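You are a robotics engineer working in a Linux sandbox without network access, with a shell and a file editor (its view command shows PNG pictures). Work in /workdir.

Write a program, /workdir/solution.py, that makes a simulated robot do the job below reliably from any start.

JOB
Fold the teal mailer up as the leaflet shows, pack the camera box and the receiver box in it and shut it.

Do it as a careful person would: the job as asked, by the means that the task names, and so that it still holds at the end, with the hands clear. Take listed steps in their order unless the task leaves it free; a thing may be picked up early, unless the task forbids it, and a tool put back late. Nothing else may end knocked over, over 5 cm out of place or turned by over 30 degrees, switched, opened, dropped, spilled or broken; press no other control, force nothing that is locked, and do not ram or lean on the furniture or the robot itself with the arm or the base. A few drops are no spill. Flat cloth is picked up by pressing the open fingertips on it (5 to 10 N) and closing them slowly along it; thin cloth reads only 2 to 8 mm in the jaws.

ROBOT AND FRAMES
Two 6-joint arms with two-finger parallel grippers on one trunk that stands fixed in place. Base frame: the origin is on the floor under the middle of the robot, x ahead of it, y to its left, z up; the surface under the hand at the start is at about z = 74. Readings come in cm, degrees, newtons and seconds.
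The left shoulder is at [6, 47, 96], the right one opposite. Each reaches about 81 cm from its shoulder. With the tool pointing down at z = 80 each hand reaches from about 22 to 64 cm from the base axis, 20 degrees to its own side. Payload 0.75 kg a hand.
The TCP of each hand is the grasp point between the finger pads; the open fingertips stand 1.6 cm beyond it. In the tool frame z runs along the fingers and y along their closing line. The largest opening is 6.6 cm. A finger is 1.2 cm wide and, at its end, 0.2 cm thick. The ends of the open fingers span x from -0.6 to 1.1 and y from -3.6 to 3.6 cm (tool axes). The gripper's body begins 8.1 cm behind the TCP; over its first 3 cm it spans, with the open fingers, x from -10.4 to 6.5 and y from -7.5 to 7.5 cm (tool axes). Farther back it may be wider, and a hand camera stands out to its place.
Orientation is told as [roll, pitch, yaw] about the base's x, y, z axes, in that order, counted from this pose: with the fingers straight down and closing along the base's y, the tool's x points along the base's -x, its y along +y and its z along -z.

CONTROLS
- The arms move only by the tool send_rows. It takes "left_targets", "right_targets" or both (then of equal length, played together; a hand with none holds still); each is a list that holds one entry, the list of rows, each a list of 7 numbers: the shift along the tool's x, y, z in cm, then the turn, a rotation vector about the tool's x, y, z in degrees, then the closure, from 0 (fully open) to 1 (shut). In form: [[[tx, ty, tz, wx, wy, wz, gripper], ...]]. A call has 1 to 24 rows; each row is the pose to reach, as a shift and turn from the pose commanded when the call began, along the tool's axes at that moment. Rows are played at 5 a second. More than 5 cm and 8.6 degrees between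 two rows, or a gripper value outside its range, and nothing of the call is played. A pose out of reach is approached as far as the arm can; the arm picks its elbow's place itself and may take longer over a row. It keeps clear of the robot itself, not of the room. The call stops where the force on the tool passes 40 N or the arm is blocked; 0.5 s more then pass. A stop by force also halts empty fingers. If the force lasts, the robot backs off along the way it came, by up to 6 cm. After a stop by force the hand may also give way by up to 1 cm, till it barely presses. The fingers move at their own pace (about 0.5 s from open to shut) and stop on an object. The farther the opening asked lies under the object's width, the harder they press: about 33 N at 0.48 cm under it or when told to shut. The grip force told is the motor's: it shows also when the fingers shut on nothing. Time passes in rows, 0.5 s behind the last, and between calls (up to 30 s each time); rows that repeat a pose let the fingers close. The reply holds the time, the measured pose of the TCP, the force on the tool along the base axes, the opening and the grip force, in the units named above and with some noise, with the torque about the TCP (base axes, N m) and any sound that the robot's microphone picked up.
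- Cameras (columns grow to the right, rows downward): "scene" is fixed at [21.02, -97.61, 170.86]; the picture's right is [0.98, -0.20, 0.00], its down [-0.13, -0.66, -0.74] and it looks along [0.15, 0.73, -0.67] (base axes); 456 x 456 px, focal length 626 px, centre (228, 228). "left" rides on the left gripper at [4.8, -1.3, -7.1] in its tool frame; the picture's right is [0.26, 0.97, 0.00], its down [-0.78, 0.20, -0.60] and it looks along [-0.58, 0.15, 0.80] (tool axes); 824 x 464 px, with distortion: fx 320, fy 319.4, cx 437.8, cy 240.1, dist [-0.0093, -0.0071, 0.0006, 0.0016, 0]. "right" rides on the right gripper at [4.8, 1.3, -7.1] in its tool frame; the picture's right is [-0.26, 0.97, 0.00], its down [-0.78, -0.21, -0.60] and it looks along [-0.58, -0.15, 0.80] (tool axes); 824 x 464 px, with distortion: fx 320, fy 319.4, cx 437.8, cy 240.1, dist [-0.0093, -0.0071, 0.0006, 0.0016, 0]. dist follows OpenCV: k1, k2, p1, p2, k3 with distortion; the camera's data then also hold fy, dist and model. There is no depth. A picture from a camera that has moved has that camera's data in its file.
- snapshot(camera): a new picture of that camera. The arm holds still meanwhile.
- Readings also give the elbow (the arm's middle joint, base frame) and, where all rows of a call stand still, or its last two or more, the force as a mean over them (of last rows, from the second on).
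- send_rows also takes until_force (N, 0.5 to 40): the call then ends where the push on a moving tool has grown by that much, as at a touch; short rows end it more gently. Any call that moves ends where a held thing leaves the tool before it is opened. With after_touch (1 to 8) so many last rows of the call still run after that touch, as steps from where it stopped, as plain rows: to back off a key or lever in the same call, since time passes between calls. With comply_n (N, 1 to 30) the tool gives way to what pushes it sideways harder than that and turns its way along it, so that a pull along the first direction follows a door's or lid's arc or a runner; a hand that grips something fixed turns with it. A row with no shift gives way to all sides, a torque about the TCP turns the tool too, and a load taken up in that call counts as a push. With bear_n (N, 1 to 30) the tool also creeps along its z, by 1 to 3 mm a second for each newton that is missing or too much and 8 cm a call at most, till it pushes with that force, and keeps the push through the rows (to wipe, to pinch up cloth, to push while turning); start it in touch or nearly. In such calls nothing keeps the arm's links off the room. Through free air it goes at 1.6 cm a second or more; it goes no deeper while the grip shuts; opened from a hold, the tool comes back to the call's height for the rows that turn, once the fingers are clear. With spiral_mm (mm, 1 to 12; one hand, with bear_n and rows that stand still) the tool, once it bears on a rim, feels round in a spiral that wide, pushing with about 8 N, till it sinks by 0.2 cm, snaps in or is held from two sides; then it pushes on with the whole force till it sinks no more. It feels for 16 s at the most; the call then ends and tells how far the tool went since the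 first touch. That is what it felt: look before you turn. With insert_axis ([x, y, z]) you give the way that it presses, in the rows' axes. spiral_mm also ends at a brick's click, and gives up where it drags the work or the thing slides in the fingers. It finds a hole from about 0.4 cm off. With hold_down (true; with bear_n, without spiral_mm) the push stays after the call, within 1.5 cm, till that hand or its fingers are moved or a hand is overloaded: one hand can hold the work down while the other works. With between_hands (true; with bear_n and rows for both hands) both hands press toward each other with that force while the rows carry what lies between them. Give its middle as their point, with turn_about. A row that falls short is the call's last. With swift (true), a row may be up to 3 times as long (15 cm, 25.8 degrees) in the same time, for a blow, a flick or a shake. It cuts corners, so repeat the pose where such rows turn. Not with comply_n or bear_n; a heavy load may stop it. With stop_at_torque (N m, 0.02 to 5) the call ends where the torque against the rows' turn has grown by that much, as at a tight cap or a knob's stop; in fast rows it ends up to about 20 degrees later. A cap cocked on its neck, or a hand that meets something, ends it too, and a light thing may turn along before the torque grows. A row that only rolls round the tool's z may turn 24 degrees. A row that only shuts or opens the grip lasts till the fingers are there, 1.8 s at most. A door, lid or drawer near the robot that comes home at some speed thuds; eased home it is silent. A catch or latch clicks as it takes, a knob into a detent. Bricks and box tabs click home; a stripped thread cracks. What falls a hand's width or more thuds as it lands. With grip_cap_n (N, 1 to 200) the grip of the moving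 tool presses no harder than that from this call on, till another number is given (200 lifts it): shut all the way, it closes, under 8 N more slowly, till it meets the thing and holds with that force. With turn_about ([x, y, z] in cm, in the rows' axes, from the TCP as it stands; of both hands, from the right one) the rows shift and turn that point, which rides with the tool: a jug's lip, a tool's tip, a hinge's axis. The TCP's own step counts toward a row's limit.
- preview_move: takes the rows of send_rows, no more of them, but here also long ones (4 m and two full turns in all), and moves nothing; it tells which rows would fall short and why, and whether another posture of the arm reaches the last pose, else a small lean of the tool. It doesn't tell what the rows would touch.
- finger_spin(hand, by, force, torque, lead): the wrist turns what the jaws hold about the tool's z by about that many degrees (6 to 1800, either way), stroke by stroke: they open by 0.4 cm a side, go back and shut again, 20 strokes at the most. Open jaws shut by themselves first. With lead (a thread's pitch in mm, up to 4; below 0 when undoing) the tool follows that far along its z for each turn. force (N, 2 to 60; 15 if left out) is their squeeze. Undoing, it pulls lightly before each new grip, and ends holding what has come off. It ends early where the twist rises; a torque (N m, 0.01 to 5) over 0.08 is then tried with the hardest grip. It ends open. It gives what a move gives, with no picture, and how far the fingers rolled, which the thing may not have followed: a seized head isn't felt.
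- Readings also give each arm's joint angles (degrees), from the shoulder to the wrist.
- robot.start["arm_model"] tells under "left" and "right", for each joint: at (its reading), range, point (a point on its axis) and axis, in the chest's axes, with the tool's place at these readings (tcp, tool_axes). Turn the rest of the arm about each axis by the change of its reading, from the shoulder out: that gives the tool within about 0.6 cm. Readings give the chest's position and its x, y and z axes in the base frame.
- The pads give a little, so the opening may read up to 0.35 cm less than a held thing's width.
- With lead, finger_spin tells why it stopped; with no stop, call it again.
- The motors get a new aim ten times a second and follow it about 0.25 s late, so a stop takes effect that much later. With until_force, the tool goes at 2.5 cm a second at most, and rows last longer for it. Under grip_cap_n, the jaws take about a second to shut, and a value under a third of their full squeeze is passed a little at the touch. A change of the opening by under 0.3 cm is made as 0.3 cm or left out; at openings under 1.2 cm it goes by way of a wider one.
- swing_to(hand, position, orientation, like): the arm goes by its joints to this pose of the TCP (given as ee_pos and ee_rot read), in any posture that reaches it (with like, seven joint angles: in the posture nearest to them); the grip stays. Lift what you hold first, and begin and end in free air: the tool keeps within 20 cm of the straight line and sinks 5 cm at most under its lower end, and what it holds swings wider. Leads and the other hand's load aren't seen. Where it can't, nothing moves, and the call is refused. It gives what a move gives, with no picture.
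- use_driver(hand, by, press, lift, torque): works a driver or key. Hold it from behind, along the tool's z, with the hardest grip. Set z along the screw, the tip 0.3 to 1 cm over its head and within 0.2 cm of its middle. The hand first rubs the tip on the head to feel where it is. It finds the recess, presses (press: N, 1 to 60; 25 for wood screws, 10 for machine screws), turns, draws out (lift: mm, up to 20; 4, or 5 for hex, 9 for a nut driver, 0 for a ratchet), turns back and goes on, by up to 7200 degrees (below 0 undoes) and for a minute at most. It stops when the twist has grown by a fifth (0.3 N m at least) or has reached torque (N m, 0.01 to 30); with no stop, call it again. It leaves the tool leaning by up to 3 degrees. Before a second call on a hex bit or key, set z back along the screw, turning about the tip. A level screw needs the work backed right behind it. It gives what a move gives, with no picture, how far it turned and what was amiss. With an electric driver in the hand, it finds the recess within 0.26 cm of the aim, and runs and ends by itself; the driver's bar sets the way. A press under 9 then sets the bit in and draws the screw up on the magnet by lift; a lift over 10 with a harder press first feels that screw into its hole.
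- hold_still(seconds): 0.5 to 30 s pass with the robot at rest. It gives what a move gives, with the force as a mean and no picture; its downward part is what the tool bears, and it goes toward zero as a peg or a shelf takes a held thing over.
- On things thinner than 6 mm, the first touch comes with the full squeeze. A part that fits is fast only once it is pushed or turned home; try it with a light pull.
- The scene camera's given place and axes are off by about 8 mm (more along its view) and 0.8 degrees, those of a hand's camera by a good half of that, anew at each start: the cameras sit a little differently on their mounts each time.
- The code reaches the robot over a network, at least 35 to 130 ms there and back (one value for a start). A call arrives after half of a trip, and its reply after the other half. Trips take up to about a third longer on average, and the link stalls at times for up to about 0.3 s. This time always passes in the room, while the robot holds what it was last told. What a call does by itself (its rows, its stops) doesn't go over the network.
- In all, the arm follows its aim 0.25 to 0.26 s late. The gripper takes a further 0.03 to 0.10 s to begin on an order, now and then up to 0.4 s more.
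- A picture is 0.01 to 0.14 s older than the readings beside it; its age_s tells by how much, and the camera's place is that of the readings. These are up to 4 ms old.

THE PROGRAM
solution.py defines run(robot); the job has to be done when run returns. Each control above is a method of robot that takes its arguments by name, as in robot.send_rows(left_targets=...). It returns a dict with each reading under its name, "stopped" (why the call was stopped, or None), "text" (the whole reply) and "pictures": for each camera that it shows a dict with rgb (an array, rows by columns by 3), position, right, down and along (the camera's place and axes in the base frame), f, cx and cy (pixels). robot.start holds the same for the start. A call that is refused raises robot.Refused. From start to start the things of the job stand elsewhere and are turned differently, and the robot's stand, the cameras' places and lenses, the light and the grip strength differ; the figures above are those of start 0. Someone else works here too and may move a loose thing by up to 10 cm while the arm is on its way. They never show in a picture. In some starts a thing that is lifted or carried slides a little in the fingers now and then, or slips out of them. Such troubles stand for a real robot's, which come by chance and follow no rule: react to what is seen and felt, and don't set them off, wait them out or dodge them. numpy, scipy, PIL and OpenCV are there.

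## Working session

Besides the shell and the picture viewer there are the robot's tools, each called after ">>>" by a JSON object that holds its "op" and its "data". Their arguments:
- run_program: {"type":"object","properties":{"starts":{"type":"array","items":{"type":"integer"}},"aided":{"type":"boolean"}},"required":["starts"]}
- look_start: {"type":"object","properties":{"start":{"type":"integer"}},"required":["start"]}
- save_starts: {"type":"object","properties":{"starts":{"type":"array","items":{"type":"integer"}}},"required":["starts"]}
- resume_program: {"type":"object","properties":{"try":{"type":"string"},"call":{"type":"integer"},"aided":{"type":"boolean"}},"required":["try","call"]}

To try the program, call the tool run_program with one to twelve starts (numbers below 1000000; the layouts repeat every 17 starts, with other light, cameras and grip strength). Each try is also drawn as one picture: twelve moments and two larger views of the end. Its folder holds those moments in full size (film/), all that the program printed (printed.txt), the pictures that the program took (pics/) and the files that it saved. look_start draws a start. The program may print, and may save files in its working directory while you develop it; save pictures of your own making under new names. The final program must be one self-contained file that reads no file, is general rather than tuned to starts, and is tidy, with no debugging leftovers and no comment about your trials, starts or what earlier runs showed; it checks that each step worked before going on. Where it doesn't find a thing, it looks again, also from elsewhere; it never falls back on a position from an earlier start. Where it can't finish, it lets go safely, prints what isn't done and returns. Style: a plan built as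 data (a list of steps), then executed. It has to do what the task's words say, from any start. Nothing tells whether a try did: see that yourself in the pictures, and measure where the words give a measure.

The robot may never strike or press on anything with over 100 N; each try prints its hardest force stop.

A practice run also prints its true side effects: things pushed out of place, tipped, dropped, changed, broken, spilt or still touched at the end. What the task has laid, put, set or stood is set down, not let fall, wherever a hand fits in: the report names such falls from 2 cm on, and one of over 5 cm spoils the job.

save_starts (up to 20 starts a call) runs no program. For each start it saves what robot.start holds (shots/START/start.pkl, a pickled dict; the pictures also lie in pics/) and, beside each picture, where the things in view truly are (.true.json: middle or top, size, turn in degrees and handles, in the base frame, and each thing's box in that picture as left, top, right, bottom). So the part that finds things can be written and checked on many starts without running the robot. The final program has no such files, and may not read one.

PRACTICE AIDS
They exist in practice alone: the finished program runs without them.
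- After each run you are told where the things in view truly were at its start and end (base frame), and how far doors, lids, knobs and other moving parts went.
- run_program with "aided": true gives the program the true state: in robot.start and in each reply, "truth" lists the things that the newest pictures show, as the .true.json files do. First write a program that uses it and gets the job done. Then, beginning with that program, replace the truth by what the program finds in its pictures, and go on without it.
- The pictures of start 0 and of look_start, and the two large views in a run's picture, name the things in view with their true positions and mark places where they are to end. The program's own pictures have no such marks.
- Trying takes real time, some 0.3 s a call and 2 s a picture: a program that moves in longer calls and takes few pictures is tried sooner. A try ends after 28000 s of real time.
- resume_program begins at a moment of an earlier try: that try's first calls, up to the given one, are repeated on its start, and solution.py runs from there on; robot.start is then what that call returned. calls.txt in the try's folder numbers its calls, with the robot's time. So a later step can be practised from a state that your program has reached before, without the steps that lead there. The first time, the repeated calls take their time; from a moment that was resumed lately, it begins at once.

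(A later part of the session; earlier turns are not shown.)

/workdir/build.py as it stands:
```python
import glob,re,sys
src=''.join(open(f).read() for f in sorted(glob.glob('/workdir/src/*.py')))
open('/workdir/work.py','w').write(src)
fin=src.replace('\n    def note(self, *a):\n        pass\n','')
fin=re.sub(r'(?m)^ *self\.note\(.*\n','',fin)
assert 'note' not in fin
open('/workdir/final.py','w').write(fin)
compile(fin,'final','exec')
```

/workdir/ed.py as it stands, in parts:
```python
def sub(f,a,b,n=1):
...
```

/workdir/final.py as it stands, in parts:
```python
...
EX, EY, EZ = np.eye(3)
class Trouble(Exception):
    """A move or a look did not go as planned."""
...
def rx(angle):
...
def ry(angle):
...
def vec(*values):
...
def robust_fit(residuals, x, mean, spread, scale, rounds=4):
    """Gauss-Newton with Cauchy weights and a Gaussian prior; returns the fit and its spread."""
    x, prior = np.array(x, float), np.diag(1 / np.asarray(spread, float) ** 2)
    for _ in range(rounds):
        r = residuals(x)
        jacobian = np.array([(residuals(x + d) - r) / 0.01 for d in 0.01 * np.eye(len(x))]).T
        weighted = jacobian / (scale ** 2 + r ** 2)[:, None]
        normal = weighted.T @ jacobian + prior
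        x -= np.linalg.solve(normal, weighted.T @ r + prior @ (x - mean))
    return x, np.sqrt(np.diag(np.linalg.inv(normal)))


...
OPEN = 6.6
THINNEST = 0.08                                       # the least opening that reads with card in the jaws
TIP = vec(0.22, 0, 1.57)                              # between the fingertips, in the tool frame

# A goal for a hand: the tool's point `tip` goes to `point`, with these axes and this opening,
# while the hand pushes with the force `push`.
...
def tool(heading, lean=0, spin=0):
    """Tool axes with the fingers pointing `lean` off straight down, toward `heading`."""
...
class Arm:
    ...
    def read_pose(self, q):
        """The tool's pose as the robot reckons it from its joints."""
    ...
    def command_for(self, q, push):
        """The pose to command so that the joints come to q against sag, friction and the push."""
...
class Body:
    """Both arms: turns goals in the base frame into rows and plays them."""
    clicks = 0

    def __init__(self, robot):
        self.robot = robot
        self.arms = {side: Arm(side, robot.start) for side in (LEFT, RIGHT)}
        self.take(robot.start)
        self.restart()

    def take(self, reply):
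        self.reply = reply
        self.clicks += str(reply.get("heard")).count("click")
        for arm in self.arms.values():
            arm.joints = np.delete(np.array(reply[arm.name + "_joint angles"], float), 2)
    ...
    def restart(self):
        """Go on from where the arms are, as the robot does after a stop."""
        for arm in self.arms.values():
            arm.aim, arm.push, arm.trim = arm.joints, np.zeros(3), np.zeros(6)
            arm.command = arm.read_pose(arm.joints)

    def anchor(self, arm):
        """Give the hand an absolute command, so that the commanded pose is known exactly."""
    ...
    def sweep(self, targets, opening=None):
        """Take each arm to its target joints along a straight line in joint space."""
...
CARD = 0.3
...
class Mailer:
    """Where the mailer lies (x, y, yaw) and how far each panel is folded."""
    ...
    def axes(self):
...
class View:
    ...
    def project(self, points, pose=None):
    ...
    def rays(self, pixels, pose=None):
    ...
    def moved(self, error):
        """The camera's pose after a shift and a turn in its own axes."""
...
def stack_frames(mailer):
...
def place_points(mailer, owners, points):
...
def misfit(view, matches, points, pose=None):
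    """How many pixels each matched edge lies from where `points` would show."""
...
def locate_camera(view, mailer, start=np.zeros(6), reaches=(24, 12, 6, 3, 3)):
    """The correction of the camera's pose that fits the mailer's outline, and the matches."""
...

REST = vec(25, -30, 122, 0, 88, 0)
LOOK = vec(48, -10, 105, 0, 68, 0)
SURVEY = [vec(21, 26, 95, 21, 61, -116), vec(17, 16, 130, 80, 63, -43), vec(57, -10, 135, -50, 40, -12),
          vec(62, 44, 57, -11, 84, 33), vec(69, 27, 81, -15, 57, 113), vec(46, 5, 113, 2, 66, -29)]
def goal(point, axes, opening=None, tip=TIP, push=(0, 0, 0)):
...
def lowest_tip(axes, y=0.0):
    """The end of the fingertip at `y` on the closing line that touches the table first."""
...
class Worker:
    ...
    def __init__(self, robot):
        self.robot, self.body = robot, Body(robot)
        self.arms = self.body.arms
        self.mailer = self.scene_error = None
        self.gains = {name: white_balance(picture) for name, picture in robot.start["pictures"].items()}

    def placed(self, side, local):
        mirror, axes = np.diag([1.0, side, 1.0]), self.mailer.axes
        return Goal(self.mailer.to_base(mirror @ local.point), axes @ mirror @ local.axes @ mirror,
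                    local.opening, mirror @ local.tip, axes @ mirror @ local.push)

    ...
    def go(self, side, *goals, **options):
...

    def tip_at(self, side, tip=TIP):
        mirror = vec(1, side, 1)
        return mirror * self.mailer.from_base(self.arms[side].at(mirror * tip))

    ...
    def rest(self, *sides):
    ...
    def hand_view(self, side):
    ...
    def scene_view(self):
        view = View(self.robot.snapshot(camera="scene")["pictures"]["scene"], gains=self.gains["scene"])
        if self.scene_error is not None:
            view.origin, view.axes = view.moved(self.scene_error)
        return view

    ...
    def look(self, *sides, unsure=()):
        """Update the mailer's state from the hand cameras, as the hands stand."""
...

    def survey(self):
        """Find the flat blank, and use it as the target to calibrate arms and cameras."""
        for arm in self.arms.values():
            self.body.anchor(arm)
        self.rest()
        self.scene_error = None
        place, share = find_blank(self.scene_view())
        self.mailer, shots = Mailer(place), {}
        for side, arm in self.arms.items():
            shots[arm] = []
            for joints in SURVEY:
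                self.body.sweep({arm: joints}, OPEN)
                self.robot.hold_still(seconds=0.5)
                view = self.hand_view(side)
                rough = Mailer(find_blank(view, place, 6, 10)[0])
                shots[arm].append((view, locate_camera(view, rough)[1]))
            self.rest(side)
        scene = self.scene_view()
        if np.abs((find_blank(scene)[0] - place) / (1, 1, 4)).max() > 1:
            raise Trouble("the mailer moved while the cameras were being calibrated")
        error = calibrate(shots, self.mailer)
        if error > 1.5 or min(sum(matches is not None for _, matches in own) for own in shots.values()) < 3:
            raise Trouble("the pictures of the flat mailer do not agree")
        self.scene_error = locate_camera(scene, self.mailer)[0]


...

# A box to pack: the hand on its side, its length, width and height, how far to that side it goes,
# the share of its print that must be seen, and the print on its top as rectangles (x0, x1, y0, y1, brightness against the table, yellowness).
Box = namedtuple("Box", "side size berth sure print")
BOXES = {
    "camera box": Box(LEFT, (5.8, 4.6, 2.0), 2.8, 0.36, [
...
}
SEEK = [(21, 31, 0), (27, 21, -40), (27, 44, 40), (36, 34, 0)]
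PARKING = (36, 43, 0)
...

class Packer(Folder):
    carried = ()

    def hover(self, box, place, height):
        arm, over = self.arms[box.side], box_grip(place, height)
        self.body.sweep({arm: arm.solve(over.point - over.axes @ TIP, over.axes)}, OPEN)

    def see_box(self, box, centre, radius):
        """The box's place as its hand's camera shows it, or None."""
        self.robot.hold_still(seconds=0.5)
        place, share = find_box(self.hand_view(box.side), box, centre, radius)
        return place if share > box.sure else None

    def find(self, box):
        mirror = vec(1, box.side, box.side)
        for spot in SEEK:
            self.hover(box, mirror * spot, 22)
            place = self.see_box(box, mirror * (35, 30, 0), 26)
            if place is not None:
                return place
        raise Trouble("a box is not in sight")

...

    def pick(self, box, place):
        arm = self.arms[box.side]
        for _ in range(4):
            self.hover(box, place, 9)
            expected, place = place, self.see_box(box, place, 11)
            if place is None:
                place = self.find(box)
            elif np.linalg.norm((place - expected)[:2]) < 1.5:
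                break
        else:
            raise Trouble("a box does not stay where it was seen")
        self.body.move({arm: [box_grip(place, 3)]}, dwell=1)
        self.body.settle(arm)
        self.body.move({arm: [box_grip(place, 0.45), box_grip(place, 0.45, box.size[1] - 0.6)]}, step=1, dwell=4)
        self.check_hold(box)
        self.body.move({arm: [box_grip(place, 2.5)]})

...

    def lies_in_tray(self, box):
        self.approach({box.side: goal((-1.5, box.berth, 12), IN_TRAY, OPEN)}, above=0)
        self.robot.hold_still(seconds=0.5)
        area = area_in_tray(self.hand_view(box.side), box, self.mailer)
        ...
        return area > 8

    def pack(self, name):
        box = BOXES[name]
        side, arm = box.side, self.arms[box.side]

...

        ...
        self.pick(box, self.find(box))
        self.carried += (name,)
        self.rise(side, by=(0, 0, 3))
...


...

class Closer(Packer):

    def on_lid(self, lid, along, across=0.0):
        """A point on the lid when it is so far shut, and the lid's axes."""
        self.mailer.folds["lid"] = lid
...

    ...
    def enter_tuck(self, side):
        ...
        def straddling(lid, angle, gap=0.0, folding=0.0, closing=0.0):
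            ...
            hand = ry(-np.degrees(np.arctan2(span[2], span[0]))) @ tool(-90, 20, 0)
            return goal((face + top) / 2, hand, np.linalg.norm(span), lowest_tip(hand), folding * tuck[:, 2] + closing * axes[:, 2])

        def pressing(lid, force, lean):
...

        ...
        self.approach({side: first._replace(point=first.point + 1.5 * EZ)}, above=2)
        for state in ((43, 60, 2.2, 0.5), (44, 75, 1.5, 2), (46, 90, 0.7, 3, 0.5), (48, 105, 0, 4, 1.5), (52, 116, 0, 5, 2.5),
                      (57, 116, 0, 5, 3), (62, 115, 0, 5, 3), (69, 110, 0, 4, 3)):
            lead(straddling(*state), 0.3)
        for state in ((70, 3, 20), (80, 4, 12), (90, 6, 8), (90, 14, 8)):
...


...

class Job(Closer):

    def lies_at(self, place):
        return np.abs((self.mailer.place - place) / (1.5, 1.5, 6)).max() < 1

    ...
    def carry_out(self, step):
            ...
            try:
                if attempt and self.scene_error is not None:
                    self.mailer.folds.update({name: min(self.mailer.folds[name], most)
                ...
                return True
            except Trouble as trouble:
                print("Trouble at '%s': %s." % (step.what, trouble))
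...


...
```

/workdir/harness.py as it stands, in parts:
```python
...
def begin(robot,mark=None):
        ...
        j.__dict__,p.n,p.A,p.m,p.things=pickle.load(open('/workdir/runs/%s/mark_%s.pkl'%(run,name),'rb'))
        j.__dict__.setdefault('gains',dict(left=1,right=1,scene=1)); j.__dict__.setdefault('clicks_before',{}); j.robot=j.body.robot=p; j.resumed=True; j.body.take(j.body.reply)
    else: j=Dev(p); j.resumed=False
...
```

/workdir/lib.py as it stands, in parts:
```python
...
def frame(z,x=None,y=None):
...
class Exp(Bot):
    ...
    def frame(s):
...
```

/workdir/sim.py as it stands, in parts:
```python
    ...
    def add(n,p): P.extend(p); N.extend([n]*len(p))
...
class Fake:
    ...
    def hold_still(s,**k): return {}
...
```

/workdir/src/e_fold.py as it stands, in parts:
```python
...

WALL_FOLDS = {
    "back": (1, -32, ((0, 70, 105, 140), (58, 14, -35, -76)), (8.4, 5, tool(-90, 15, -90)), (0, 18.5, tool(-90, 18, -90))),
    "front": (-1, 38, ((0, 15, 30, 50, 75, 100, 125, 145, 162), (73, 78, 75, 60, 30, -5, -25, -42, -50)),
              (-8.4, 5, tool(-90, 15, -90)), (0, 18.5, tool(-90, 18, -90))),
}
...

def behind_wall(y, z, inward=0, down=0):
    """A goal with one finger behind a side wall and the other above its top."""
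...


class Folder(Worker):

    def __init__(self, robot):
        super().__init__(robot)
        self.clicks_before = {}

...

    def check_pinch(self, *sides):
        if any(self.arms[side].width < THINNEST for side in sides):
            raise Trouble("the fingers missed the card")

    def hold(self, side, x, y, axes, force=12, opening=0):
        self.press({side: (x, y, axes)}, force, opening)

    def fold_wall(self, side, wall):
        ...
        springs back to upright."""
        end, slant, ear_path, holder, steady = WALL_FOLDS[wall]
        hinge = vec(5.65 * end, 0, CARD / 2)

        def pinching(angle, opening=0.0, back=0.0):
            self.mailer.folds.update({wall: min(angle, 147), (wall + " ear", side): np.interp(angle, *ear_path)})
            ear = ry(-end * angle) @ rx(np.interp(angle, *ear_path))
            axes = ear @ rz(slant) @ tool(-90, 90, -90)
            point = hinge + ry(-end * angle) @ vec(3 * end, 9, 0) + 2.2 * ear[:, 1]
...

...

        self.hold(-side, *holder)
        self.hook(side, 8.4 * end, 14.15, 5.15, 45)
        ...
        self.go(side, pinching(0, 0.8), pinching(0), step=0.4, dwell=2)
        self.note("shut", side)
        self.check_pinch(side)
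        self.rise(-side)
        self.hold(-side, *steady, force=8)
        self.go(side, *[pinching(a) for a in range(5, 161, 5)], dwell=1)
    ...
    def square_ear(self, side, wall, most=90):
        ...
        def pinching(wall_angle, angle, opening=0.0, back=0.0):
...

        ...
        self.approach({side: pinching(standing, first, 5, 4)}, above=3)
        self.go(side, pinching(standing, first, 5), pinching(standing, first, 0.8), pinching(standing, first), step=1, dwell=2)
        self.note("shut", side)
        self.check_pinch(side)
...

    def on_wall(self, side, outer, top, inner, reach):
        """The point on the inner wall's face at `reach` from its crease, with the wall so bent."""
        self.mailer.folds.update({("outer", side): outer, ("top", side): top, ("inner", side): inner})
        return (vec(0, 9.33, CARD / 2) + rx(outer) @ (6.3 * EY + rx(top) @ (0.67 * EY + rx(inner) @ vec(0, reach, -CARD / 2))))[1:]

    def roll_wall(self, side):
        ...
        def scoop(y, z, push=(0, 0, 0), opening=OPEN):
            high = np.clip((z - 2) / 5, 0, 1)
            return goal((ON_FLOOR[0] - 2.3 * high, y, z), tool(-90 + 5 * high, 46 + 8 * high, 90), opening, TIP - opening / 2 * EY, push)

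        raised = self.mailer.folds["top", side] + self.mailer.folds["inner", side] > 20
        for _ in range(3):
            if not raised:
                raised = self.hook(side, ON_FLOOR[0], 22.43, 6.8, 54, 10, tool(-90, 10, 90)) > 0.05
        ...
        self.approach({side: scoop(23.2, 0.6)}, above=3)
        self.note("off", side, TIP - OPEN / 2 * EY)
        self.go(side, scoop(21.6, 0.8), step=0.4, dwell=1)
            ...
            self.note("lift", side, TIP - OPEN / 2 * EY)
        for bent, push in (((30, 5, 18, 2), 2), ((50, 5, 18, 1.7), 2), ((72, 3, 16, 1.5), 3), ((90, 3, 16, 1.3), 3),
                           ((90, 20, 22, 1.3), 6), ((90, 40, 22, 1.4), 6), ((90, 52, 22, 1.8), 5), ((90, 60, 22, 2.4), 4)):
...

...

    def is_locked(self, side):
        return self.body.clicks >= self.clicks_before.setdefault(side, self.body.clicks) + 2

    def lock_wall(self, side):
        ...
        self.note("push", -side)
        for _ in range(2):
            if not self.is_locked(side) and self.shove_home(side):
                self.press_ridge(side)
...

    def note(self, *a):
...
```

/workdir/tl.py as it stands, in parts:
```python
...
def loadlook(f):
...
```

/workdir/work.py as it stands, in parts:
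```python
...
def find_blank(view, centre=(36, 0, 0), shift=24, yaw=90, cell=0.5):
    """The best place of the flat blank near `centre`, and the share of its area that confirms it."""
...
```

```bash
cd /workdir; cat src/b_model.py src/c_vision.py
```

```text
# ------------------------------------------------------------------------------ the mailer

CARD = 0.3


def arc(x, y, radius, start, end, count):
    return [(x + radius * cos(a), y + radius * sin(a)) for a in np.linspace(start, end, count)]


def mirrored(half):
    return half + [(x, -y) for x, y in reversed(half)]


# A panel of the flat blank: its parent, a point on its crease, the crease's axis, its outline.
Panel = namedtuple("Panel", "parent pivot axis outline")


def blank_panels():
    panels = {
        "floor": Panel(None, (0, 0), EZ, mirrored([(-5.65, 9.33), (5.65, 9.33)])),
        "front": Panel("floor", (-5.65, 0), EY,
                       mirrored(arc(-11.9, 0, 1, 15, 90, 4) + [(-11.9, 8.97), (-5.65, 8.97)])),
        "back": Panel("floor", (5.65, 0), -EY, mirrored([(5.65, 8.97), (11.95, 8.97)])),
        "lid": Panel("back", (11.95, 0), -EY, mirrored([(11.95, 8.2), (23.0, 8.2)])),
        "tuck": Panel("lid", (23.0, 0), -EY, mirrored([(23.0, 7.7)] + arc(26.55, 5.7, 2, 90, 0, 4))),
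    }
    ear = [(5.97, 8.97), (6.03, 13.6), (6.3, 14.15), (10.25, 14.15), (11.55, 11.7), (11.7, 8.97)]
    wing = [(12.1, 8.2), (12.6, 9.75), (13.55, 11.15), (15.05, 12.5), (16.8, 13.55), (20.4, 13.55), (22.15, 8.2)]
    for side in (LEFT, RIGHT):
        for name, parent, crease, outline in (
                ("front ear", "front", 9.0, [(-x, y) for x, y in ear]),
                ("back ear", "back", 9.0, ear),
                ("wing", "lid", 8.17, wing),
                ("outer", "floor", 9.33, [(-5.8, 9.33), (-5.8, 15.63), (5.8, 15.63), (5.8, 9.33)]),
                ("top", ("outer", side), 15.63, [(-5.33, 15.63), (-5.33, 16.3), (5.33, 16.3), (5.33, 15.63)]),
                ("inner", ("top", side), 16.3, [(-5.33, 16.3), (-5.13, 22.43), (5.13, 22.43), (5.33, 16.3)])):
            panels[name, side] = Panel(parent, (0, side * crease), side * EX, [(x, side * y) for x, y in outline])
    return panels


PANELS = blank_panels()
SIDE_WALL, EARS = ("inner", "top", "outer"), ("front ear", "back ear")


class Mailer:
    """Where the mailer lies (x, y, yaw) and how far each panel is folded."""

    def __init__(self, place, folds=None):
        self.place = np.array(place, float)
        self.folds = {name: 0.0 for name in PANELS} if folds is None else dict(folds)

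    @property
    def axes(self):
        return rz(self.place[2])

    def to_base(self, points):
        return np.asarray(points, float) @ self.axes.T + vec(*self.place[:2], TABLE)

    def from_base(self, points):
        return (np.asarray(points, float) - vec(*self.place[:2], TABLE)) @ self.axes

    def frames(self):
        """For each panel, the turn and shift that take the flat blank's points to the base frame."""
        frames = {None: (self.axes, vec(*self.place[:2], TABLE))}
        for name, panel in PANELS.items():
            axes, origin = frames[panel.parent]
            pivot, index = vec(*panel.pivot, CARD / 2), int(np.abs(panel.axis).argmax())
            folded = axes @ axis_turn(index, panel.axis[index] * self.folds[name])
            frames[name] = folded, origin + (axes - folded) @ pivot
        return frames


def edge_samples(outline, step=0.6, margin=0.3):
    """Points along an outline, and the outward normal at each."""
    corners = np.array(outline, float)
    following = np.roll(corners, -1, 0)
    sense = np.sign((corners[:, 0] * following[:, 1] - corners[:, 1] * following[:, 0]).sum())
    points, normals = [], []
    for a, b in zip(corners, following):
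        length = np.linalg.norm(b - a)
        count = int((length - 2 * margin) / step + 1) if length > 2 * margin else 0
        along = (b - a) / length
        for k in range(count):
            points.append((a + b) / 2 + along * step * (k - (count - 1) / 2))
            normals.append(sense * vec(along[1], -along[0]))
    return np.array(points), np.array(normals)


def all_edges():
    """Samples of all panels' outlines: the panel of each, its point and its normal in the flat blank."""
    samples = [edge_samples(panel.outline) for panel in PANELS.values()]
    owners = np.concatenate([[index] * len(points) for index, (points, _) in enumerate(samples)])
    return (owners, *(np.pad(np.concatenate(part), ((0, 0), (0, 1))) for part in zip(*samples)))


def panel_map():
    """The flat blank as a raster of millimetres that holds each panel's number, from 1 on."""
    raster = np.zeros((601, 601), np.uint8)
    for index, panel in enumerate(PANELS.values()):
        cv2.fillPoly(raster, [np.round(10 * np.array(panel.outline)[:, ::-1] + 300).astype(np.int32)], index + 1)
    return raster


EDGE_OWNER, EDGE_POINT, EDGE_NORMAL = all_edges()
PANEL_MAP = panel_map()


# ------------------------------------------------------------------------------------ vision

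class View:
    """A picture, what its colours say, and where its camera is."""

    def __init__(self, picture, arm=None, gains=1):
        self.lens = (picture["f"], picture.get("fy", picture["f"]), picture["cx"] - 0.5, picture["cy"] - 0.5)
        self.distortion = picture.get("dist", np.zeros(5))
        self.origin = np.array(picture["position"], float)
        self.axes = np.array([picture["right"], picture["down"], picture["along"]], float).T
        if arm:
            axes = self.axes @ arm.mount[1].T
            self.joints = arm.invert(self.origin - axes @ arm.mount[0], axes)
            self.origin, self.axes = arm.camera_pose(self.joints)
        self.rgb = cv2.GaussianBlur(np.float32(np.asarray(picture["rgb"]) * gains), (0, 0), 0.7)
        red, green, blue = cv2.split(self.rgb)
        self.light = self.rgb.mean(2)
        self.tint = green - red
        self.yellow = (green - blue).clip(0) / (self.light + 20)
        teal = (self.tint > 0.3 * self.light) & (self.tint > 14) & (blue - red > 0.5 * self.tint) & (blue < 1.35 * green)
        plain = (self.tint < 0.15 * self.light) & (self.light > 85)
        self.evidence = teal.astype(np.float32) - plain

    def project(self, points, pose=None):
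        origin, axes = pose or (self.origin, self.axes)
        local = (np.asarray(points, float) - origin) @ axes
        depth = np.maximum(local[..., 2], 1e-3)
        x, y = local[..., 0] / depth, local[..., 1] / depth
        k1, k2, p1, p2, k3 = self.distortion
        r = np.minimum(x * x + y * y, 4)
        gain = 1 + k1 * r + k2 * r ** 2 + k3 * r ** 3
        x, y = (x * gain + 2 * p1 * x * y + p2 * (r + 2 * x * x), y * gain + p1 * (r + 2 * y * y) + 2 * p2 * x * y)
        fx, fy, cx, cy = self.lens
        return np.stack([fx * x + cx, fy * y + cy], -1)

    def rays(self, pixels, pose=None):
        fx, fy, cx, cy = self.lens
        flat = cv2.undistortPoints(np.array(pixels, float).reshape(-1, 1, 2), np.array([[fx, 0, cx], [0, fy, cy], [0, 0, 1]]),
                                   np.array(self.distortion, float))[:, 0]
        return np.c_[flat, np.ones(len(flat))] @ (pose[1] if pose else self.axes).T

    def moved(self, error):
        """The camera's pose after a shift and a turn in its own axes."""
        return self.origin + self.axes @ error[:3], self.axes @ turn(error[3:])


def sample(image, pixels):
    pixels = np.clip(pixels, -9999, 9999).astype(np.float32)
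    return cv2.remap(image, pixels[..., 0], pixels[..., 1], cv2.INTER_LINEAR)


def white_balance(picture):
    """The gains that make the table grey, and fairly light, in this picture's camera."""
    colours = np.asarray(picture["rgb"], float)[::3, ::3].reshape(-1, 3)
    table = colours[colours[:, 0] > 0.65 * np.percentile(colours[:, 0], 90)]
    white = np.median(table[table.sum(1) <= np.percentile(table.sum(1), 70)], 0)
    return max(white.mean(), 130) / white


def stack_frames(mailer):
    frames = mailer.frames()
    return np.array([frames[name][0] for name in PANELS]), np.array([frames[name][1] for name in PANELS])


def place_points(mailer, owners, points):
    axes, origins = stack_frames(mailer)
    return np.einsum("nij,nj->ni", axes[owners], points) + origins[owners]


def covered(mailer, origin, rays):
    """Which rays from `origin` meet the mailer."""
    turns, origins = stack_frames(mailer)
    starts = np.einsum("pi,pij->pj", origin - origins, turns) - CARD / 2 * EZ
    ways = rays @ turns
    depth = -starts[:, None, 2] / (ways[..., 2] + 1e-9)
    cells = np.clip(10 * (starts[:, None, :2] + depth[..., None] * ways[..., :2]) + 300.5, 0, 600).astype(int)
    return ((PANEL_MAP[cells[..., 0], cells[..., 1]] == np.arange(1, len(turns) + 1)[:, None]) & (depth > 0)).any(0)


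# Edge samples of the mailer matched in a picture: their panels, their points in the flat blank,
# the pixels where they were found and the edges' normals there.
Matches = namedtuple("Matches", "owners points pixels normals")


def match_outline(view, mailer, reach, pose=None):
    """Look for the step from teal to table within `reach` pixels of each edge of the silhouette."""
    origin, axes = pose or (view.origin, view.axes)
    turns, origins = stack_frames(mailer)
    inside_seen = ((origin - origins) * turns[:, :, 2]).sum(1) > CARD / 2
    flat = EDGE_POINT + np.outer(inside_seen[EDGE_OWNER] * CARD, EZ)
    points, outward, along = (place_points(mailer, EDGE_OWNER, flat + 0.05 * step)
                              for step in (0, EDGE_NORMAL, np.cross(EDGE_NORMAL, EZ)))
    pixels = view.project(points, pose)
    normals = (view.project(along, pose) - pixels)[:, ::-1] * vec(-1, 1)
    normals /= np.linalg.norm(normals, axis=1)[:, None] + 1e-9
    normals *= np.sign(((view.project(outward, pose) - pixels) * normals).sum(1))[:, None]
    steps = np.arange(-reach - 5, reach + 5.1, 0.5)
    lines = pixels[:, None] + normals[:, None] * steps[None, :, None]
    tint, evidence = sample(view.tint, lines), sample(view.evidence, lines)
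    drop = tint[:, 8:-12] - tint[:, 12:-8]
    score = np.where((evidence[:, 4:-16] > 0.5) & (evidence[:, 20:] < -0.5), drop, 0)
    rows = np.arange(len(points))
    best = np.argmax(score * np.exp(-0.5 * (steps[10:-10] / reach) ** 2), 1).clip(1, drop.shape[1] - 2)
    a, b, c = drop[rows, best - 1], drop[rows, best], drop[rows, best + 1]
    found = steps[10:-10][best] + 0.5 * np.clip(0.5 * (a - c) / np.minimum(a - 2 * b + c, -1e-3), -1, 1)
    depth = (points - origin) @ axes[:, 2]
    good = (score[rows, best] > 6) & (depth > 2)
    for gap in (0.3, 0.6):
        probes = pixels + normals * (gap * view.lens[0] / np.maximum(depth, 2))[:, None]
        good &= ~covered(mailer, origin, view.rays(np.clip(probes, -200, 1200), pose))
    return Matches(EDGE_OWNER[good], flat[good], (pixels + normals * found[:, None])[good], normals[good])


def misfit(view, matches, points, pose=None):
    """How many pixels each matched edge lies from where `points` would show."""
    return ((view.project(points, pose) - matches.pixels) * matches.normals).sum(1)


def find_blank(view, centre=(36, 0, 0), shift=24, yaw=90, cell=0.5):
    """The best place of the flat blank near `centre`, and the share of its area that confirms it."""
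    half = 32
    span = np.arange(-shift - half, shift + half + cell / 2, cell)
    x, y = np.meshgrid(centre[0] + span, centre[1] + span, indexing="ij")
    grid = np.stack([x, y, np.full_like(x, TABLE + CARD)], -1)
    ground = sample(view.evidence, view.project(grid)) * ((grid - view.origin) @ view.axes[:, 2] > 2)
    size, best = int(2 * half / cell) + 1, (-np.inf, None)
    for angle in centre[2] + np.arange(-yaw, yaw + 1, 2):
        shape = np.zeros((size, size), np.uint8)
        for panel in PANELS.values():
            corners = (np.array(panel.outline) @ rz(angle)[:2, :2].T + half)[:, ::-1] / cell
            cv2.fillPoly(shape, [np.round(corners * 16).astype(np.int32)], 1, shift=4)
        rim = cv2.dilate(shape, np.ones((9, 9), np.uint8)) - shape
        scores = cv2.matchTemplate(ground.astype(np.float32), shape.astype(np.float32) - rim, cv2.TM_CCORR)
        i, j = np.unravel_index(scores.argmax(), scores.shape)
        if scores[i, j] / (shape.sum() + rim.sum()) > best[0]:
            best = (scores[i, j] / (shape.sum() + rim.sum()),
                    vec(centre[0] - shift + i * cell, centre[1] - shift + j * cell, angle))
    return best[1], best[0]


def locate_camera(view, mailer, start=np.zeros(6), reaches=(24, 12, 6, 3, 3)):
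    """The correction of the camera's pose that fits the mailer's outline, and the matches."""
    error = start
    for reach in reaches:
        matches = match_outline(view, mailer, reach, view.moved(error))
        points = place_points(mailer, matches.owners, matches.points)
        if len(points) < 25:
            return None, None
        error, _ = robust_fit(lambda e: misfit(view, matches, points, view.moved(e)),
                              error, start, [2] * 3 + [3] * 3, reach / 3)
    if np.median(np.abs(misfit(view, matches, points, view.moved(error)))) > 0.8:
        return None, None
    return error, matches


def track(views, mailer, unsure=(), steps=(2, 1, 0.5)):
    """Fit the mailer's place and folds to the views.  `unsure` maps panels to the angles worth trying;
    of the others, those that lie flat or are fixed square stay so.

    Returns the fitted mailer and the number of edge samples that confirm it."""
    grids = []
    for view in views:
        pixels = np.stack(np.meshgrid(*(np.arange(4, size, 8) for size in view.tint.shape[::-1])), -1).reshape(-1, 2)
        weights = view.evidence[pixels[:, 1], pixels[:, 0]]
        grids.append((view.origin, view.rays(pixels[weights != 0]), weights[weights != 0]))

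    def state(x):
        return Mailer(x[:3], zip(PANELS, x[3:]))

    def overlap(x):
        return sum(weights @ covered(state(x), origin, rays) for origin, rays, weights in grids)

    x, units = np.r_[mailer.place, list(mailer.folds.values())], np.eye(3 + len(PANELS))
    for step in steps:
        for name in unsure:
            slot = 3 + list(PANELS).index(name)
            changes = np.r_[0, np.subtract(unsure[name], x[slot]) if step == steps[0] else step * vec(-6, -3, 3, 6)]
            x = x + units[slot] * max(changes, key=lambda d: overlap(x + d * units[slot]) - 0.25 * abs(d))
        best, moves = overlap(x), np.r_[units[:3], -units[:3]] * step * np.r_[1, 1, 3, np.zeros(len(PANELS))]
        for _ in range(12):
            gain, move = max(((overlap(x + move) - best, move) for move in moves), key=lambda pair: pair[0])
            if gain <= 2:
                break
            x, best = x + move, best + gain
    mean = x
    free = np.array([True] * 3 + [name in unsure or mailer.folds[name] not in (0, 90) for name in PANELS])
    spread = np.where(free, [1, 1, 3] + [5] * len(PANELS), 0.1)
    for reach in (10, 5, 3):
        found = [(view, match_outline(view, state(x), reach)) for view in views]

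        def residuals(x):
            return np.concatenate([misfit(view, matches, place_points(state(x), matches.owners, matches.points))
                                   for view, matches in found])

        x, _ = robust_fit(residuals, x, mean, spread, reach / 3, rounds=2)
    x = np.where(free, x, mean)
    return state(x), int((np.abs(residuals(x)) < 2).sum())


def stray_share(view, mailer, step=3):
    """The share of the mailer's teal that lies outside the outline that it should have."""
    teal = view.evidence[::step, ::step] > 0
    inside = np.zeros_like(teal)
    inside[teal] = covered(mailer, view.origin, view.rays(step * np.argwhere(teal)[:, ::-1]))
    whole = ndimage.binary_propagation(inside, mask=teal)
    return (whole & ~ndimage.binary_dilation(inside, iterations=2)).sum() / max(whole.sum(), 1)


def fingertip_pixels(views, mount):
    """The two fingertips' corners in pictures of one open hand, whose camera is at `mount`."""
    light = np.percentile([view.rgb.max(2) for view in views], 80, axis=0)
    middle, far = views[0].project([TIP, 100 * EZ], mount)
    dark = ndimage.binary_opening(light < 0.35 * np.median(light[:100]) + 30)
    labels, _ = ndimage.label(dark)
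    fingers = np.argwhere(np.isin(labels, labels[-2:][dark[-2:]]))[:, ::-1].astype(float)
    across = (fingers - middle) @ vec(far[1] - middle[1], middle[0] - far[0])
    tips = []
    for half in (fingers[across > 0], fingers[across < 0]):
        distance = np.linalg.norm(half - far, axis=1)
        tips.append(half[distance < distance.min() + 1].mean(0))
    return np.array(tips)


FINGER_CORNERS = np.array([[0.68, -3.33, 1.55], [0.68, 3.33, 1.55]])


def calibrate(shots, mailer):
    """Fit the arms' joint offsets, their cameras' mounts and the blank's place to pictures of it.

    `shots` lists (view, matches) for each arm.  Returns the typical misfit in pixels."""
    tips = {arm: fingertip_pixels([view for view, _ in own], arm.mount) for arm, own in shots.items()}

    def residuals(x):
        mailer.place, result = x[:3], []
        for (arm, own), values in zip(shots.items(), x[3:].reshape(2, 18)):
            arm.offsets, arm.shift, arm.tool_shift, arm.camera_error = np.split(values, [6, 9, 12])
            result.append((own[0][0].project(FINGER_CORNERS, arm.true_mount()) - tips[arm]).ravel())
            result += [misfit(view, matches, mailer.to_base(matches.points), arm.camera_pose(view.joints)) / 3
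                       for view, matches in own if matches is not None]
        return np.concatenate(result)

    mean = np.r_[mailer.place, np.zeros(36)]
    spread = [3, 3, 5] + 2 * ([1, 1, 1, 2.5, 2.5, 2.5] + [0.3] * 3 + [0.1] * 3 + [0.7] * 3 + [0.5] * 3)
    x = mean
    for scale in (20, 5, 1.5, 0.7):
        x, _ = robust_fit(residuals, x, mean, spread, scale, rounds=2)
    return 3 * np.median(np.abs(residuals(x)))
```

```bash
cd /workdir; grep -h -o 'cal [0-9.]* share [0-9.]*' runs/1[01]*_*/out.txt | sort | uniq | awk '{printf "%s/%s ",$2,$4}'; echo; awk 'length>120{print FILENAME": "FNR": "length}' final.py; python3 -m pyflakes final.py 2>&1 | head; ls runs/110_start235/pics | head -30 | tr '\n' ' '; cat tl.py | head -40
```

```text
0.22/0.58 0.23/0.89 0.23/0.92 0.24/0.91 0.24/0.92 0.25/0.91 0.25/0.92 0.26/0.86 0.26/0.88 0.26/0.90 0.26/0.93 0.27/0.89 0.27/0.90 0.27/0.93 0.27/0.94 0.28/0.89 0.28/0.94 0.29/0.85 0.29/0.87 0.29/0.88 0.29/0.90 0.29/0.91 0.29/0.92 0.29/0.94 0.30/0.89 0.31/0.58 0.31/0.66 0.31/0.87 0.31/0.93 0.32/0.89 0.32/0.90 0.32/0.93 0.33/0.89 0.33/0.90 0.36/0.91 0.37/0.91 0.38/0.58 0.38/0.91 
final.py: 437: 121
final.py: 455: 126
final.py: 809: 123
final.py: 973: 127
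final.py: 985: 131
final.py: 992: 137
final.py: 1007: 123
final.py: 1070: 142
final.py: 1297: 132
final.py: 1313: 126
python3.13: No module named pyflakes
000_left.json 000_left.png 000_right.json 000_right.png 000_scene.json 000_scene.png 004_scene.json 004_scene.png 008_left.json 008_left.png 012_left.json 012_left.png 016_left.json 016_left.png 020_left.json 020_left.png 023_left.json 023_left.png 027_left.json 027_left.png 032_right.json 032_right.png 036_right.json 036_right.png 040_right.json 040_right.png 044_right.json 044_right.png 047_right.json 047_right.png from harness import *
def loadlook(f):
    d=pickle.load(open(f,'rb')); V=[]
    for rgb,lens,dist,o,ax in d['views']:
        v=View(dict(rgb=rgb,f=lens[0],fy=lens[1],cx=lens[2]+.5,cy=lens[3]+.5,dist=dist,position=o,right=ax[:,0],down=ax[:,1],along=ax[:,2])); V.append(v)
    d['views']=V; return d
def show(d,m,n,tag=''):
    print(tag,'d',np.round(m.place-vec(*d['m']['centre'][:2],d['m']['yaw']+90),1),'n',n,' '.join('%s=%.0f/%.0f'%(SHORT[k],v,d['A'].get(SHORT[k],-99)) for k,v in m.folds.items() if v))
```

```bash
cd /workdir; grep -E 'share 0.(5|6)' runs/1[01]*_*/out.txt | cut -c1-80; cat > t40.py <<'E'
from tl import *
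import glob
for r in sorted(glob.glob('runs/110_*'))[:6]:
    f=sorted(glob.glob(r+'/look_*.pkl'),key=lambda s:int(s.split('_')[-1][:-4]))[0]
    d=loadlook(f)
    print(r[-8:],np.round(d['mailer'].place,1),[(np.round(p,1),round(float(s),2)) for p,s in (find_blank(v) for v in d['views'])])
E
python3 t40.py
```

```text
runs/101_start0/out.txt:43 cal 0.31 share 0.66 [[191, 214, 188, 103, 118, 208], 
runs/103_start28/out.txt:43 cal 0.22 share 0.58 [[0, 0, 0, 0, 0, 0], [0, 0, 0, 0
runs/103_start28/out.txt:94 cal 0.38 share 0.58 [[0, 0, 0, 0, 0, 0], [0, 0, 0, 0
runs/103_start28/out.txt:145 cal 0.31 share 0.58 [[0, 0, 0, 0, 0, 0], [0, 0, 0, 
start207 [ 39.1 -10.6 -31.3] [(array([ 39. , -10.5, -32. ]), 0.67), (array([ 39. , -10.5, -32. ]), 0.74)]
start213 [ 38.5  -7.6 -37.1] [(array([ 38.5,  -7.5, -36. ]), 0.73), (array([ 38.5,  -7.5, -36. ]), 0.77)]
start215 [34.6  3.7 30.9] [(array([35. ,  3.5, 32. ]), 0.72), (array([34.5,  3.5, 32. ]), 0.79)]
start225 [39.4 18.3 37.7] [(array([39.5, 18. , 38. ]), 0.67), (array([39.5, 18.5, 38. ]), 0.59)]
start234 [33.2  6.7  1.1] [(array([33. ,  6.5,  2. ]), 0.74), (array([33.5,  7. ,  0. ]), 0.69)]
start235 [ 31.2   2.4 -38. ] [(array([ 31. ,   2.5, -38. ]), 0.74), (array([ 31. ,   2.5, -38. ]), 0.68)]
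```

```bash
cd /workdir; python3 - <<'E'
from ed import sub
# --- base
sub('a','''    """Both arms: turns goals in the base frame into rows and plays them."""
    clicks = 0

    def __init__(self, robot):
        self.robot = robot
''','''    """Both arms: turns goals in the base frame into rows and plays them."""

    def __init__(self, robot):
        self.robot, self.reply, self.clicks = robot, None, 0
''')
sub('a','''            arm.aim, arm.push, arm.trim = arm.joints, np.zeros(3), np.zeros(6)
            arm.command = arm.read_pose(arm.joints)
''','''            arm.aim, arm.slack, arm.trim = arm.joints, np.zeros(6), np.zeros(6)
            arm.command = arm.command_for(arm.joints, np.zeros(3))
''')
# --- vision
sub('c','''        teal = (self.tint > 0.3 * self.light) & (self.tint > 14) & (blue - red > 0.5 * self.tint) & (blue < 1.35 * green)
''','''        teal = (self.tint > np.maximum(0.3 * self.light, 14)) & (blue - red > 0.5 * self.tint) & (blue < 1.35 * green)
''')
sub('c','''        flat = cv2.undistortPoints(np.array(pixels, float).reshape(-1, 1, 2), np.array([[fx, 0, cx], [0, fy, cy], [0, 0, 1]]),
                                   np.array(self.distortion, float))[:, 0]
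''','''        matrix = np.array([[fx, 0, cx], [0, fy, cy], [0, 0, 1]])
        flat = cv2.undistortPoints(np.array(pixels, float).reshape(-1, 1, 2), matrix, self.distortion)[:, 0]
''')
sub('c','''        self.distortion = picture.get("dist", np.zeros(5))
''','''        self.distortion = np.array(picture.get("dist", np.zeros(5)), float)
''')
sub('c','''    def project(self, points, pose=None):
''','''    def project(self, points, pose=None):
        """The pixels of these points; `pose` puts the camera elsewhere."""
''')
sub('c','''    def rays(self, pixels, pose=None):
''','''    def rays(self, pixels, pose=None):
        """The directions in the base frame along which these pixels look."""
''')
sub('c','''def stack_frames(mailer):
''','''def stack_frames(mailer):
    """The panels' turns and shifts as two arrays."""
''')
sub('c','''def place_points(mailer, owners, points):
''','''def place_points(mailer, owners, points):
    """Points of the flat blank, each on its panel, in the base frame."""
''')
sub('c','''def locate_camera(view, mailer, start=np.zeros(6), reaches=(24, 12, 6, 3, 3)):
    """The correction of the camera's pose that fits the mailer's outline, and the matches."""
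    error = start
    for reach in reaches:
''','''def locate_camera(view, mailer):
    """The correction of the camera's pose that fits the mailer's outline, and the matches, if any."""
    error = np.zeros(6)
    for reach in (24, 12, 6, 3, 3):
''')
sub('c','''        if len(points) < 25:
            return None, None
        error, _ = robust_fit(lambda e: misfit(view, matches, points, view.moved(e)),
                              error, start, [2] * 3 + [3] * 3, reach / 3)
    if np.median(np.abs(misfit(view, matches, points, view.moved(error)))) > 0.8:
        return None, None
''','''        if len(points) < 25:
            return np.zeros(6), None
        error = robust_fit(lambda e: misfit(view, matches, points, view.moved(e)),
                           error, np.zeros(6), [2] * 3 + [3] * 3, reach / 3)
    if np.median(np.abs(misfit(view, matches, points, view.moved(error)))) > 0.8:
        return np.zeros(6), None
''')
sub('c','x, _ = robust_fit(residuals, x, mean, spread, reach / 3, rounds=2)','x = robust_fit(residuals, x, mean, spread, reach / 3, rounds=2)')
sub('c','x, _ = robust_fit(residuals, x, mean, spread, scale, rounds=2)','x = robust_fit(residuals, x, mean, spread, scale, rounds=2)')
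sub('a','''Gaussian prior; returns the fit and its spread."""''','''Gaussian prior."""''')
sub('a','''    return x, np.sqrt(np.diag(np.linalg.inv(normal)))''','''    return x''')
sub('c','''FINGER_CORNERS = np.array([[0.68, -3.33, 1.55], [0.68, 3.33, 1.55]])


def calibrate''','''def calibrate''')
sub('a','''# between the fingertips, in the tool frame
''','''# between the fingertips, in the tool frame
FINGER_CORNERS = np.array([[0.68, -3.33, 1.55], [0.68, 3.33, 1.55]])
''')
# --- worker
sub('d','''REST = vec(25''','''# Joint angles for either arm: out of the way, over the mailer, and the poses that it is surveyed from.
REST = vec(25''')
sub('d','''        self.mailer = self.scene_error = None
''','''        self.mailer, self.views, self.scene_error = None, [], np.zeros(6)
''')
sub('d','''        if self.scene_error is not None:
            view.origin, view.axes = view.moved(self.scene_error)
''','''        view.origin, view.axes = view.moved(self.scene_error)
''')
sub('d','''    def placed(self, side, local):
''','''    def placed(self, side, local):
        """The goal in the base frame."""
''')
sub('d','''    def tip_at(self, side, tip=TIP):
''','''    def tip_at(self, side, tip=TIP):
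        """Where a point of the tool is, in the terms that goals are written in."""
''')
s=open('src/d_job.py').read()
i=s.index('    def survey(self):')
s=s[:i]+'''    def spot_blank(self):
        """The flat blank's place as the scene camera shows it, or else a hand's camera."""
        place, share = find_blank(self.scene_view())
        for side, arm in self.arms.items():
            if share < 0.4:
                self.body.sweep({arm: LOOK}, OPEN)
                self.robot.hold_still(seconds=0.5)
                place, share = find_blank(self.hand_view(side))
                self.rest(side)
        if share < 0.4:
            raise Trouble("the flat mailer is not in sight")
        return place

    def survey(self):
        """Find the flat blank, and use it as the target to calibrate arms and cameras."""
        for arm in self.arms.values():
            self.body.anchor(arm)
        self.rest()
        place = self.spot_blank()
        mailer, shots = Mailer(place), {arm: [] for arm in self.arms.values()}
        for side, arm in self.arms.items():
            for joints in SURVEY:
                self.body.sweep({arm: joints}, OPEN)
                self.robot.hold_still(seconds=0.5)
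                view = self.hand_view(side)
                rough = Mailer(find_blank(view, place, 6, 10)[0])
                shots[arm].append((view, locate_camera(view, rough)[1]))
            self.rest(side)
        if np.abs((self.spot_blank() - place) / (1, 1, 4)).max() > 1:
            raise Trouble("the mailer moved while the cameras were being calibrated")
        error = calibrate(shots, mailer)
        self.note("cal %.2f %s" % (error, [[0 if m is None else len(m.owners) for _, m in own] for own in shots.values()]))
        if error > 1.5 or min(sum(matches is not None for _, matches in own) for own in shots.values()) < 3:
            raise Trouble("the pictures of the flat mailer do not agree")
        self.mailer, self.scene_error = mailer, locate_camera(self.scene_view(), mailer)[0]
'''
open('src/d_job.py','w').write(s)
# --- folding
s=open('src/e_fold.py').read()
i=s.index('WALL_FOLDS = {'); k=s.index('def behind_wall')
s=s[:i]+'''# The ends of the tray, by the sign of their X.
ENDS = {"back": 1, "front": -1}

# For raising a wall by its ear: the fingers' slant on the ear, and the ear's angle at each angle of the wall.
WALL_GRIPS = {
    "back": (-32, {0: 58, 70: 14, 105: -35, 140: -76}),
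    "front": (38, {0: 73, 15: 78, 30: 75, 50: 60, 75: 30, 100: -5, 125: -25, 145: -42, 162: -50}),
}

# How the hand stands at each angle of the panel that it works on.
EAR_PUSH = {-45: (-108, 52, 0), 20: (-100, 52, 0), 90: (-78, 52, 0), 145: (-70, 54, -10)}    # heading, lean, spin
EAR_GRIPS = {"back": {90: (35, 90)},                                                         # lean, spin
             "front": {0: (0, -90), 55: (-18, -90), 105: (-18, -90), 143: (3, -90)}}
INNER_PUSH = {82: (60, -0.5, -80, 34), 108: (80, -0.3, -78, 33),                             # top, x, heading, lean
              160: (84, 0.3, -77, 35), 180: (72, 0.3, -77, 35)}

# Where and how a hand pins the mailer: x, y and the tool's axes.
ON_FLAP = (0, 18.5, tool(-90, 15, 0))
ON_FLOOR = (-1.5, 5.3, tool(0, 10, 180))

HOOK = tool(-90, 10, -90)
SCOOPING_PAD = TIP - OPEN / 2 * EY
BACKING_PAD = TIP + (-0.5, 2.3, 0)


'''+s[k:]
s=s.replace('TIP - OPEN / 2 * EY)','SCOOPING_PAD)')
open('src/e_fold.py','w').write(s)
sub('e','''class Folder(Worker):

''','''class Folder(Worker):
    """Folds the flat blank into a tray."""

''')
sub('e','''        end, slant, ear_path, holder, steady = WALL_FOLDS[wall]
''','''        end, (slant, ear_angles) = ENDS[wall], WALL_GRIPS[wall]
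''')
sub('e','''            self.mailer.folds.update({wall: min(angle, 147), (wall + " ear", side): np.interp(angle, *ear_path)})
            ear = ry(-end * angle) @ rx(np.interp(angle, *ear_path))
''','''            bend = np.interp(angle, list(ear_angles), list(ear_angles.values()))
            self.mailer.folds.update({wall: min(angle, 147), (wall + " ear", side): bend})
            ear = ry(-end * angle) @ rx(bend)
''')
sub('e','self.hold(-side, *holder)','self.hold(-side, 8.4 * end, 5, tool(-90, 15, -90))')
sub('e','self.hold(-side, *steady, force=8)','self.hold(-side, 0, 18.5, tool(-90, 18, -90), force=8)')
sub('e','''        self.go(side, pinching(standing, first, 5), pinching(standing, first, 0.8), pinching(standing, first), step=1, dwell=2)
''','''        self.go(side, *[pinching(standing, first, opening) for opening in (5, 0.8, 0)], step=1, dwell=2)
''')
sub('e','''        return (vec(0, 9.33, CARD / 2) + rx(outer) @ (6.3 * EY + rx(top) @ (0.67 * EY + rx(inner) @ vec(0, reach, -CARD / 2))))[1:]
''','''        from_top = 0.67 * EY + rx(inner) @ vec(0, reach, -CARD / 2)
        return (vec(0, 9.33, CARD / 2) + rx(outer) @ (6.3 * EY + rx(top) @ from_top))[1:]
''')
sub('e','''            return goal((ON_FLOOR[0] - 2.3 * high, y, z), tool(-90 + 5 * high, 46 + 8 * high, 90), opening, TIP - opening / 2 * EY, push)
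''','''            axes = tool(-90 + 5 * high, 46 + 8 * high, 90)
            return goal((ON_FLOOR[0] - 2.3 * high, y, z), axes, opening, TIP - opening / 2 * EY, push)

        def bending(outer, top, inner, reach, force, opening=OPEN):
            return scoop(*self.on_wall(side, outer, top, inner, reach), force * rx(outer + top + inner) @ EZ, opening)
''')
s=open('src/e_fold.py').read()
i=s.index('        for bent, push in (((30'); k=s.index('        self.note("shut", side)\n\n    def at_inner_wall')
s=s[:i]+'''        for state in ((30, 5, 18, 2, 2), (50, 5, 18, 1.7, 2), (72, 3, 16, 1.5, 3), (90, 3, 16, 1.3, 3),
                      (90, 20, 22, 1.3, 6), (90, 40, 22, 1.4, 6), (90, 52, 22, 1.8, 5), (90, 60, 22, 2.4, 4)):
            self.go(side, bending(*state), step=0.6, dwell=1)
            self.note("bend", side, SCOOPING_PAD)
        self.go(side, bending(*state, opening=0), step=0.6, dwell=3)
'''+s[k:]
open('src/e_fold.py','w').write(s)
sub('e','''    def check_pinch(self, *sides):
''','''    def check_pinch(self, *sides):
        """Make sure that these hands have card between their shut fingers."""
''')
sub('e','''    def hold(self, side, x, y, axes, force=12, opening=0):
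''','''    def hold(self, side, x, y, axes, force=12, opening=0):
        """Pin the card with one hand, which stays there."""
''')
sub('e','''    def is_locked(self, side):
''','''    def is_locked(self, side):
        """Whether both tabs have clicked since the work on this wall began."""
''')
# --- packing
sub('f','''# A box to pack: the hand on its side, its length, width and height, how far to that side it goes,
# the share of its print that must be seen, and the print on its top as rectangles (x0, x1, y0, y1, brightness against the table, yellowness).
''','''# A box to pack: the hand on its side, its length, width and height, how far to that side it goes,
# the share of its print that must be seen, and the print on its top as rectangles
# (x0, x1, y0, y1, brightness against the table, yellowness).
''')
sub('f','''SEEK = [''','''
# Places (x, y, yaw) on the left, mirrored for the right: where a hand looks for its box from, and where it parks it.
SEEK = [''')
sub('f','''class Packer(Folder):
    carried = ()

    def hover(self, box, place, height):
''','''class Packer(Folder):
    """Moves the boxes."""

    def __init__(self, robot):
        super().__init__(robot)
        self.carried = set()

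    def hover(self, box, place, height):
''')
sub('f','self.carried += (name,)','self.carried.add(name)')
sub('f','''    def find(self, box):
''','''    def find(self, box):
        """Look for the box from one spot after another."""
''')
sub('f','''    def pick(self, box, place):
''','''    def pick(self, box, place):
        """Look at the box from close by until it lies where it was seen, then grip and lift it."""
''')
sub('f','''    def lies_in_tray(self, box):
''','''    def lies_in_tray(self, box):
        """Look into the tray for the box."""
''')
sub('f','''    def pack(self, name):
''','''    def pack(self, name):
        """Carry a box over the side wall and set it down on the tray's floor."""
''')
# --- shutting
sub('g','''class Closer(Packer):

''','''class Closer(Packer):
    """Shuts the lid."""

''')
sub('g','''            return goal((face + top) / 2, hand, np.linalg.norm(span), lowest_tip(hand), folding * tuck[:, 2] + closing * axes[:, 2])
''','''            push = folding * tuck[:, 2] + closing * axes[:, 2]
            return goal((face + top) / 2, hand, np.linalg.norm(span), lowest_tip(hand), push)
''')
sub('g','''        for state in ((43, 60, 2.2, 0.5), (44, 75, 1.5, 2), (46, 90, 0.7, 3, 0.5), (48, 105, 0, 4, 1.5), (52, 116, 0, 5, 2.5),
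                      (57, 116, 0, 5, 3), (62, 115, 0, 5, 3), (69, 110, 0, 4, 3)):
''','''        for state in ((43, 60, 2.2, 0.5), (44, 75, 1.5, 2), (46, 90, 0.7, 3, 0.5), (48, 105, 0, 4, 1.5),
                      (52, 116, 0, 5, 2.5), (57, 116, 0, 5, 3), (62, 115, 0, 5, 3), (69, 110, 0, 4, 3)):
''')
# --- plan
sub('h','''class Job(Closer):

''','''class Job(Closer):
    """The steps of the plan; each ends by making sure that it has worked."""

''')
sub('h','''        for _ in range(2):
            if not self.lies_at(place):''','''        for _ in range(3):
            if not self.lies_at(place):''')
sub('h','if attempt and self.scene_error is not None:','if attempt and self.mailer:')
sub('h','except Trouble as trouble:','except (Trouble, ValueError, self.robot.Refused) as trouble:')
E
sed -i "s/j.__dict__.setdefault('clicks_before',{});/j.__dict__.setdefault('clicks_before',{}); j.__dict__['carried']=set(j.__dict__.get('carried',())); j.body.__dict__.setdefault('clicks',0);/" harness.py
python3 build.py;  awk 'length>120{print FILENAME": "FNR": "length": "$0}' final.py; wc final.py; python3 sim.py 2>&1 | tail -30
```

```text
 1505  8904 73426 final.py
roll_wall:1051 run:6 {r SWtip-Ri: 2.0}
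roll_wall:1062 run:6 {r finger-Ri: 0.0}
roll_wall:1064 run:6 {hands rail/tip: 2.0}
calls 37 rows 319
```

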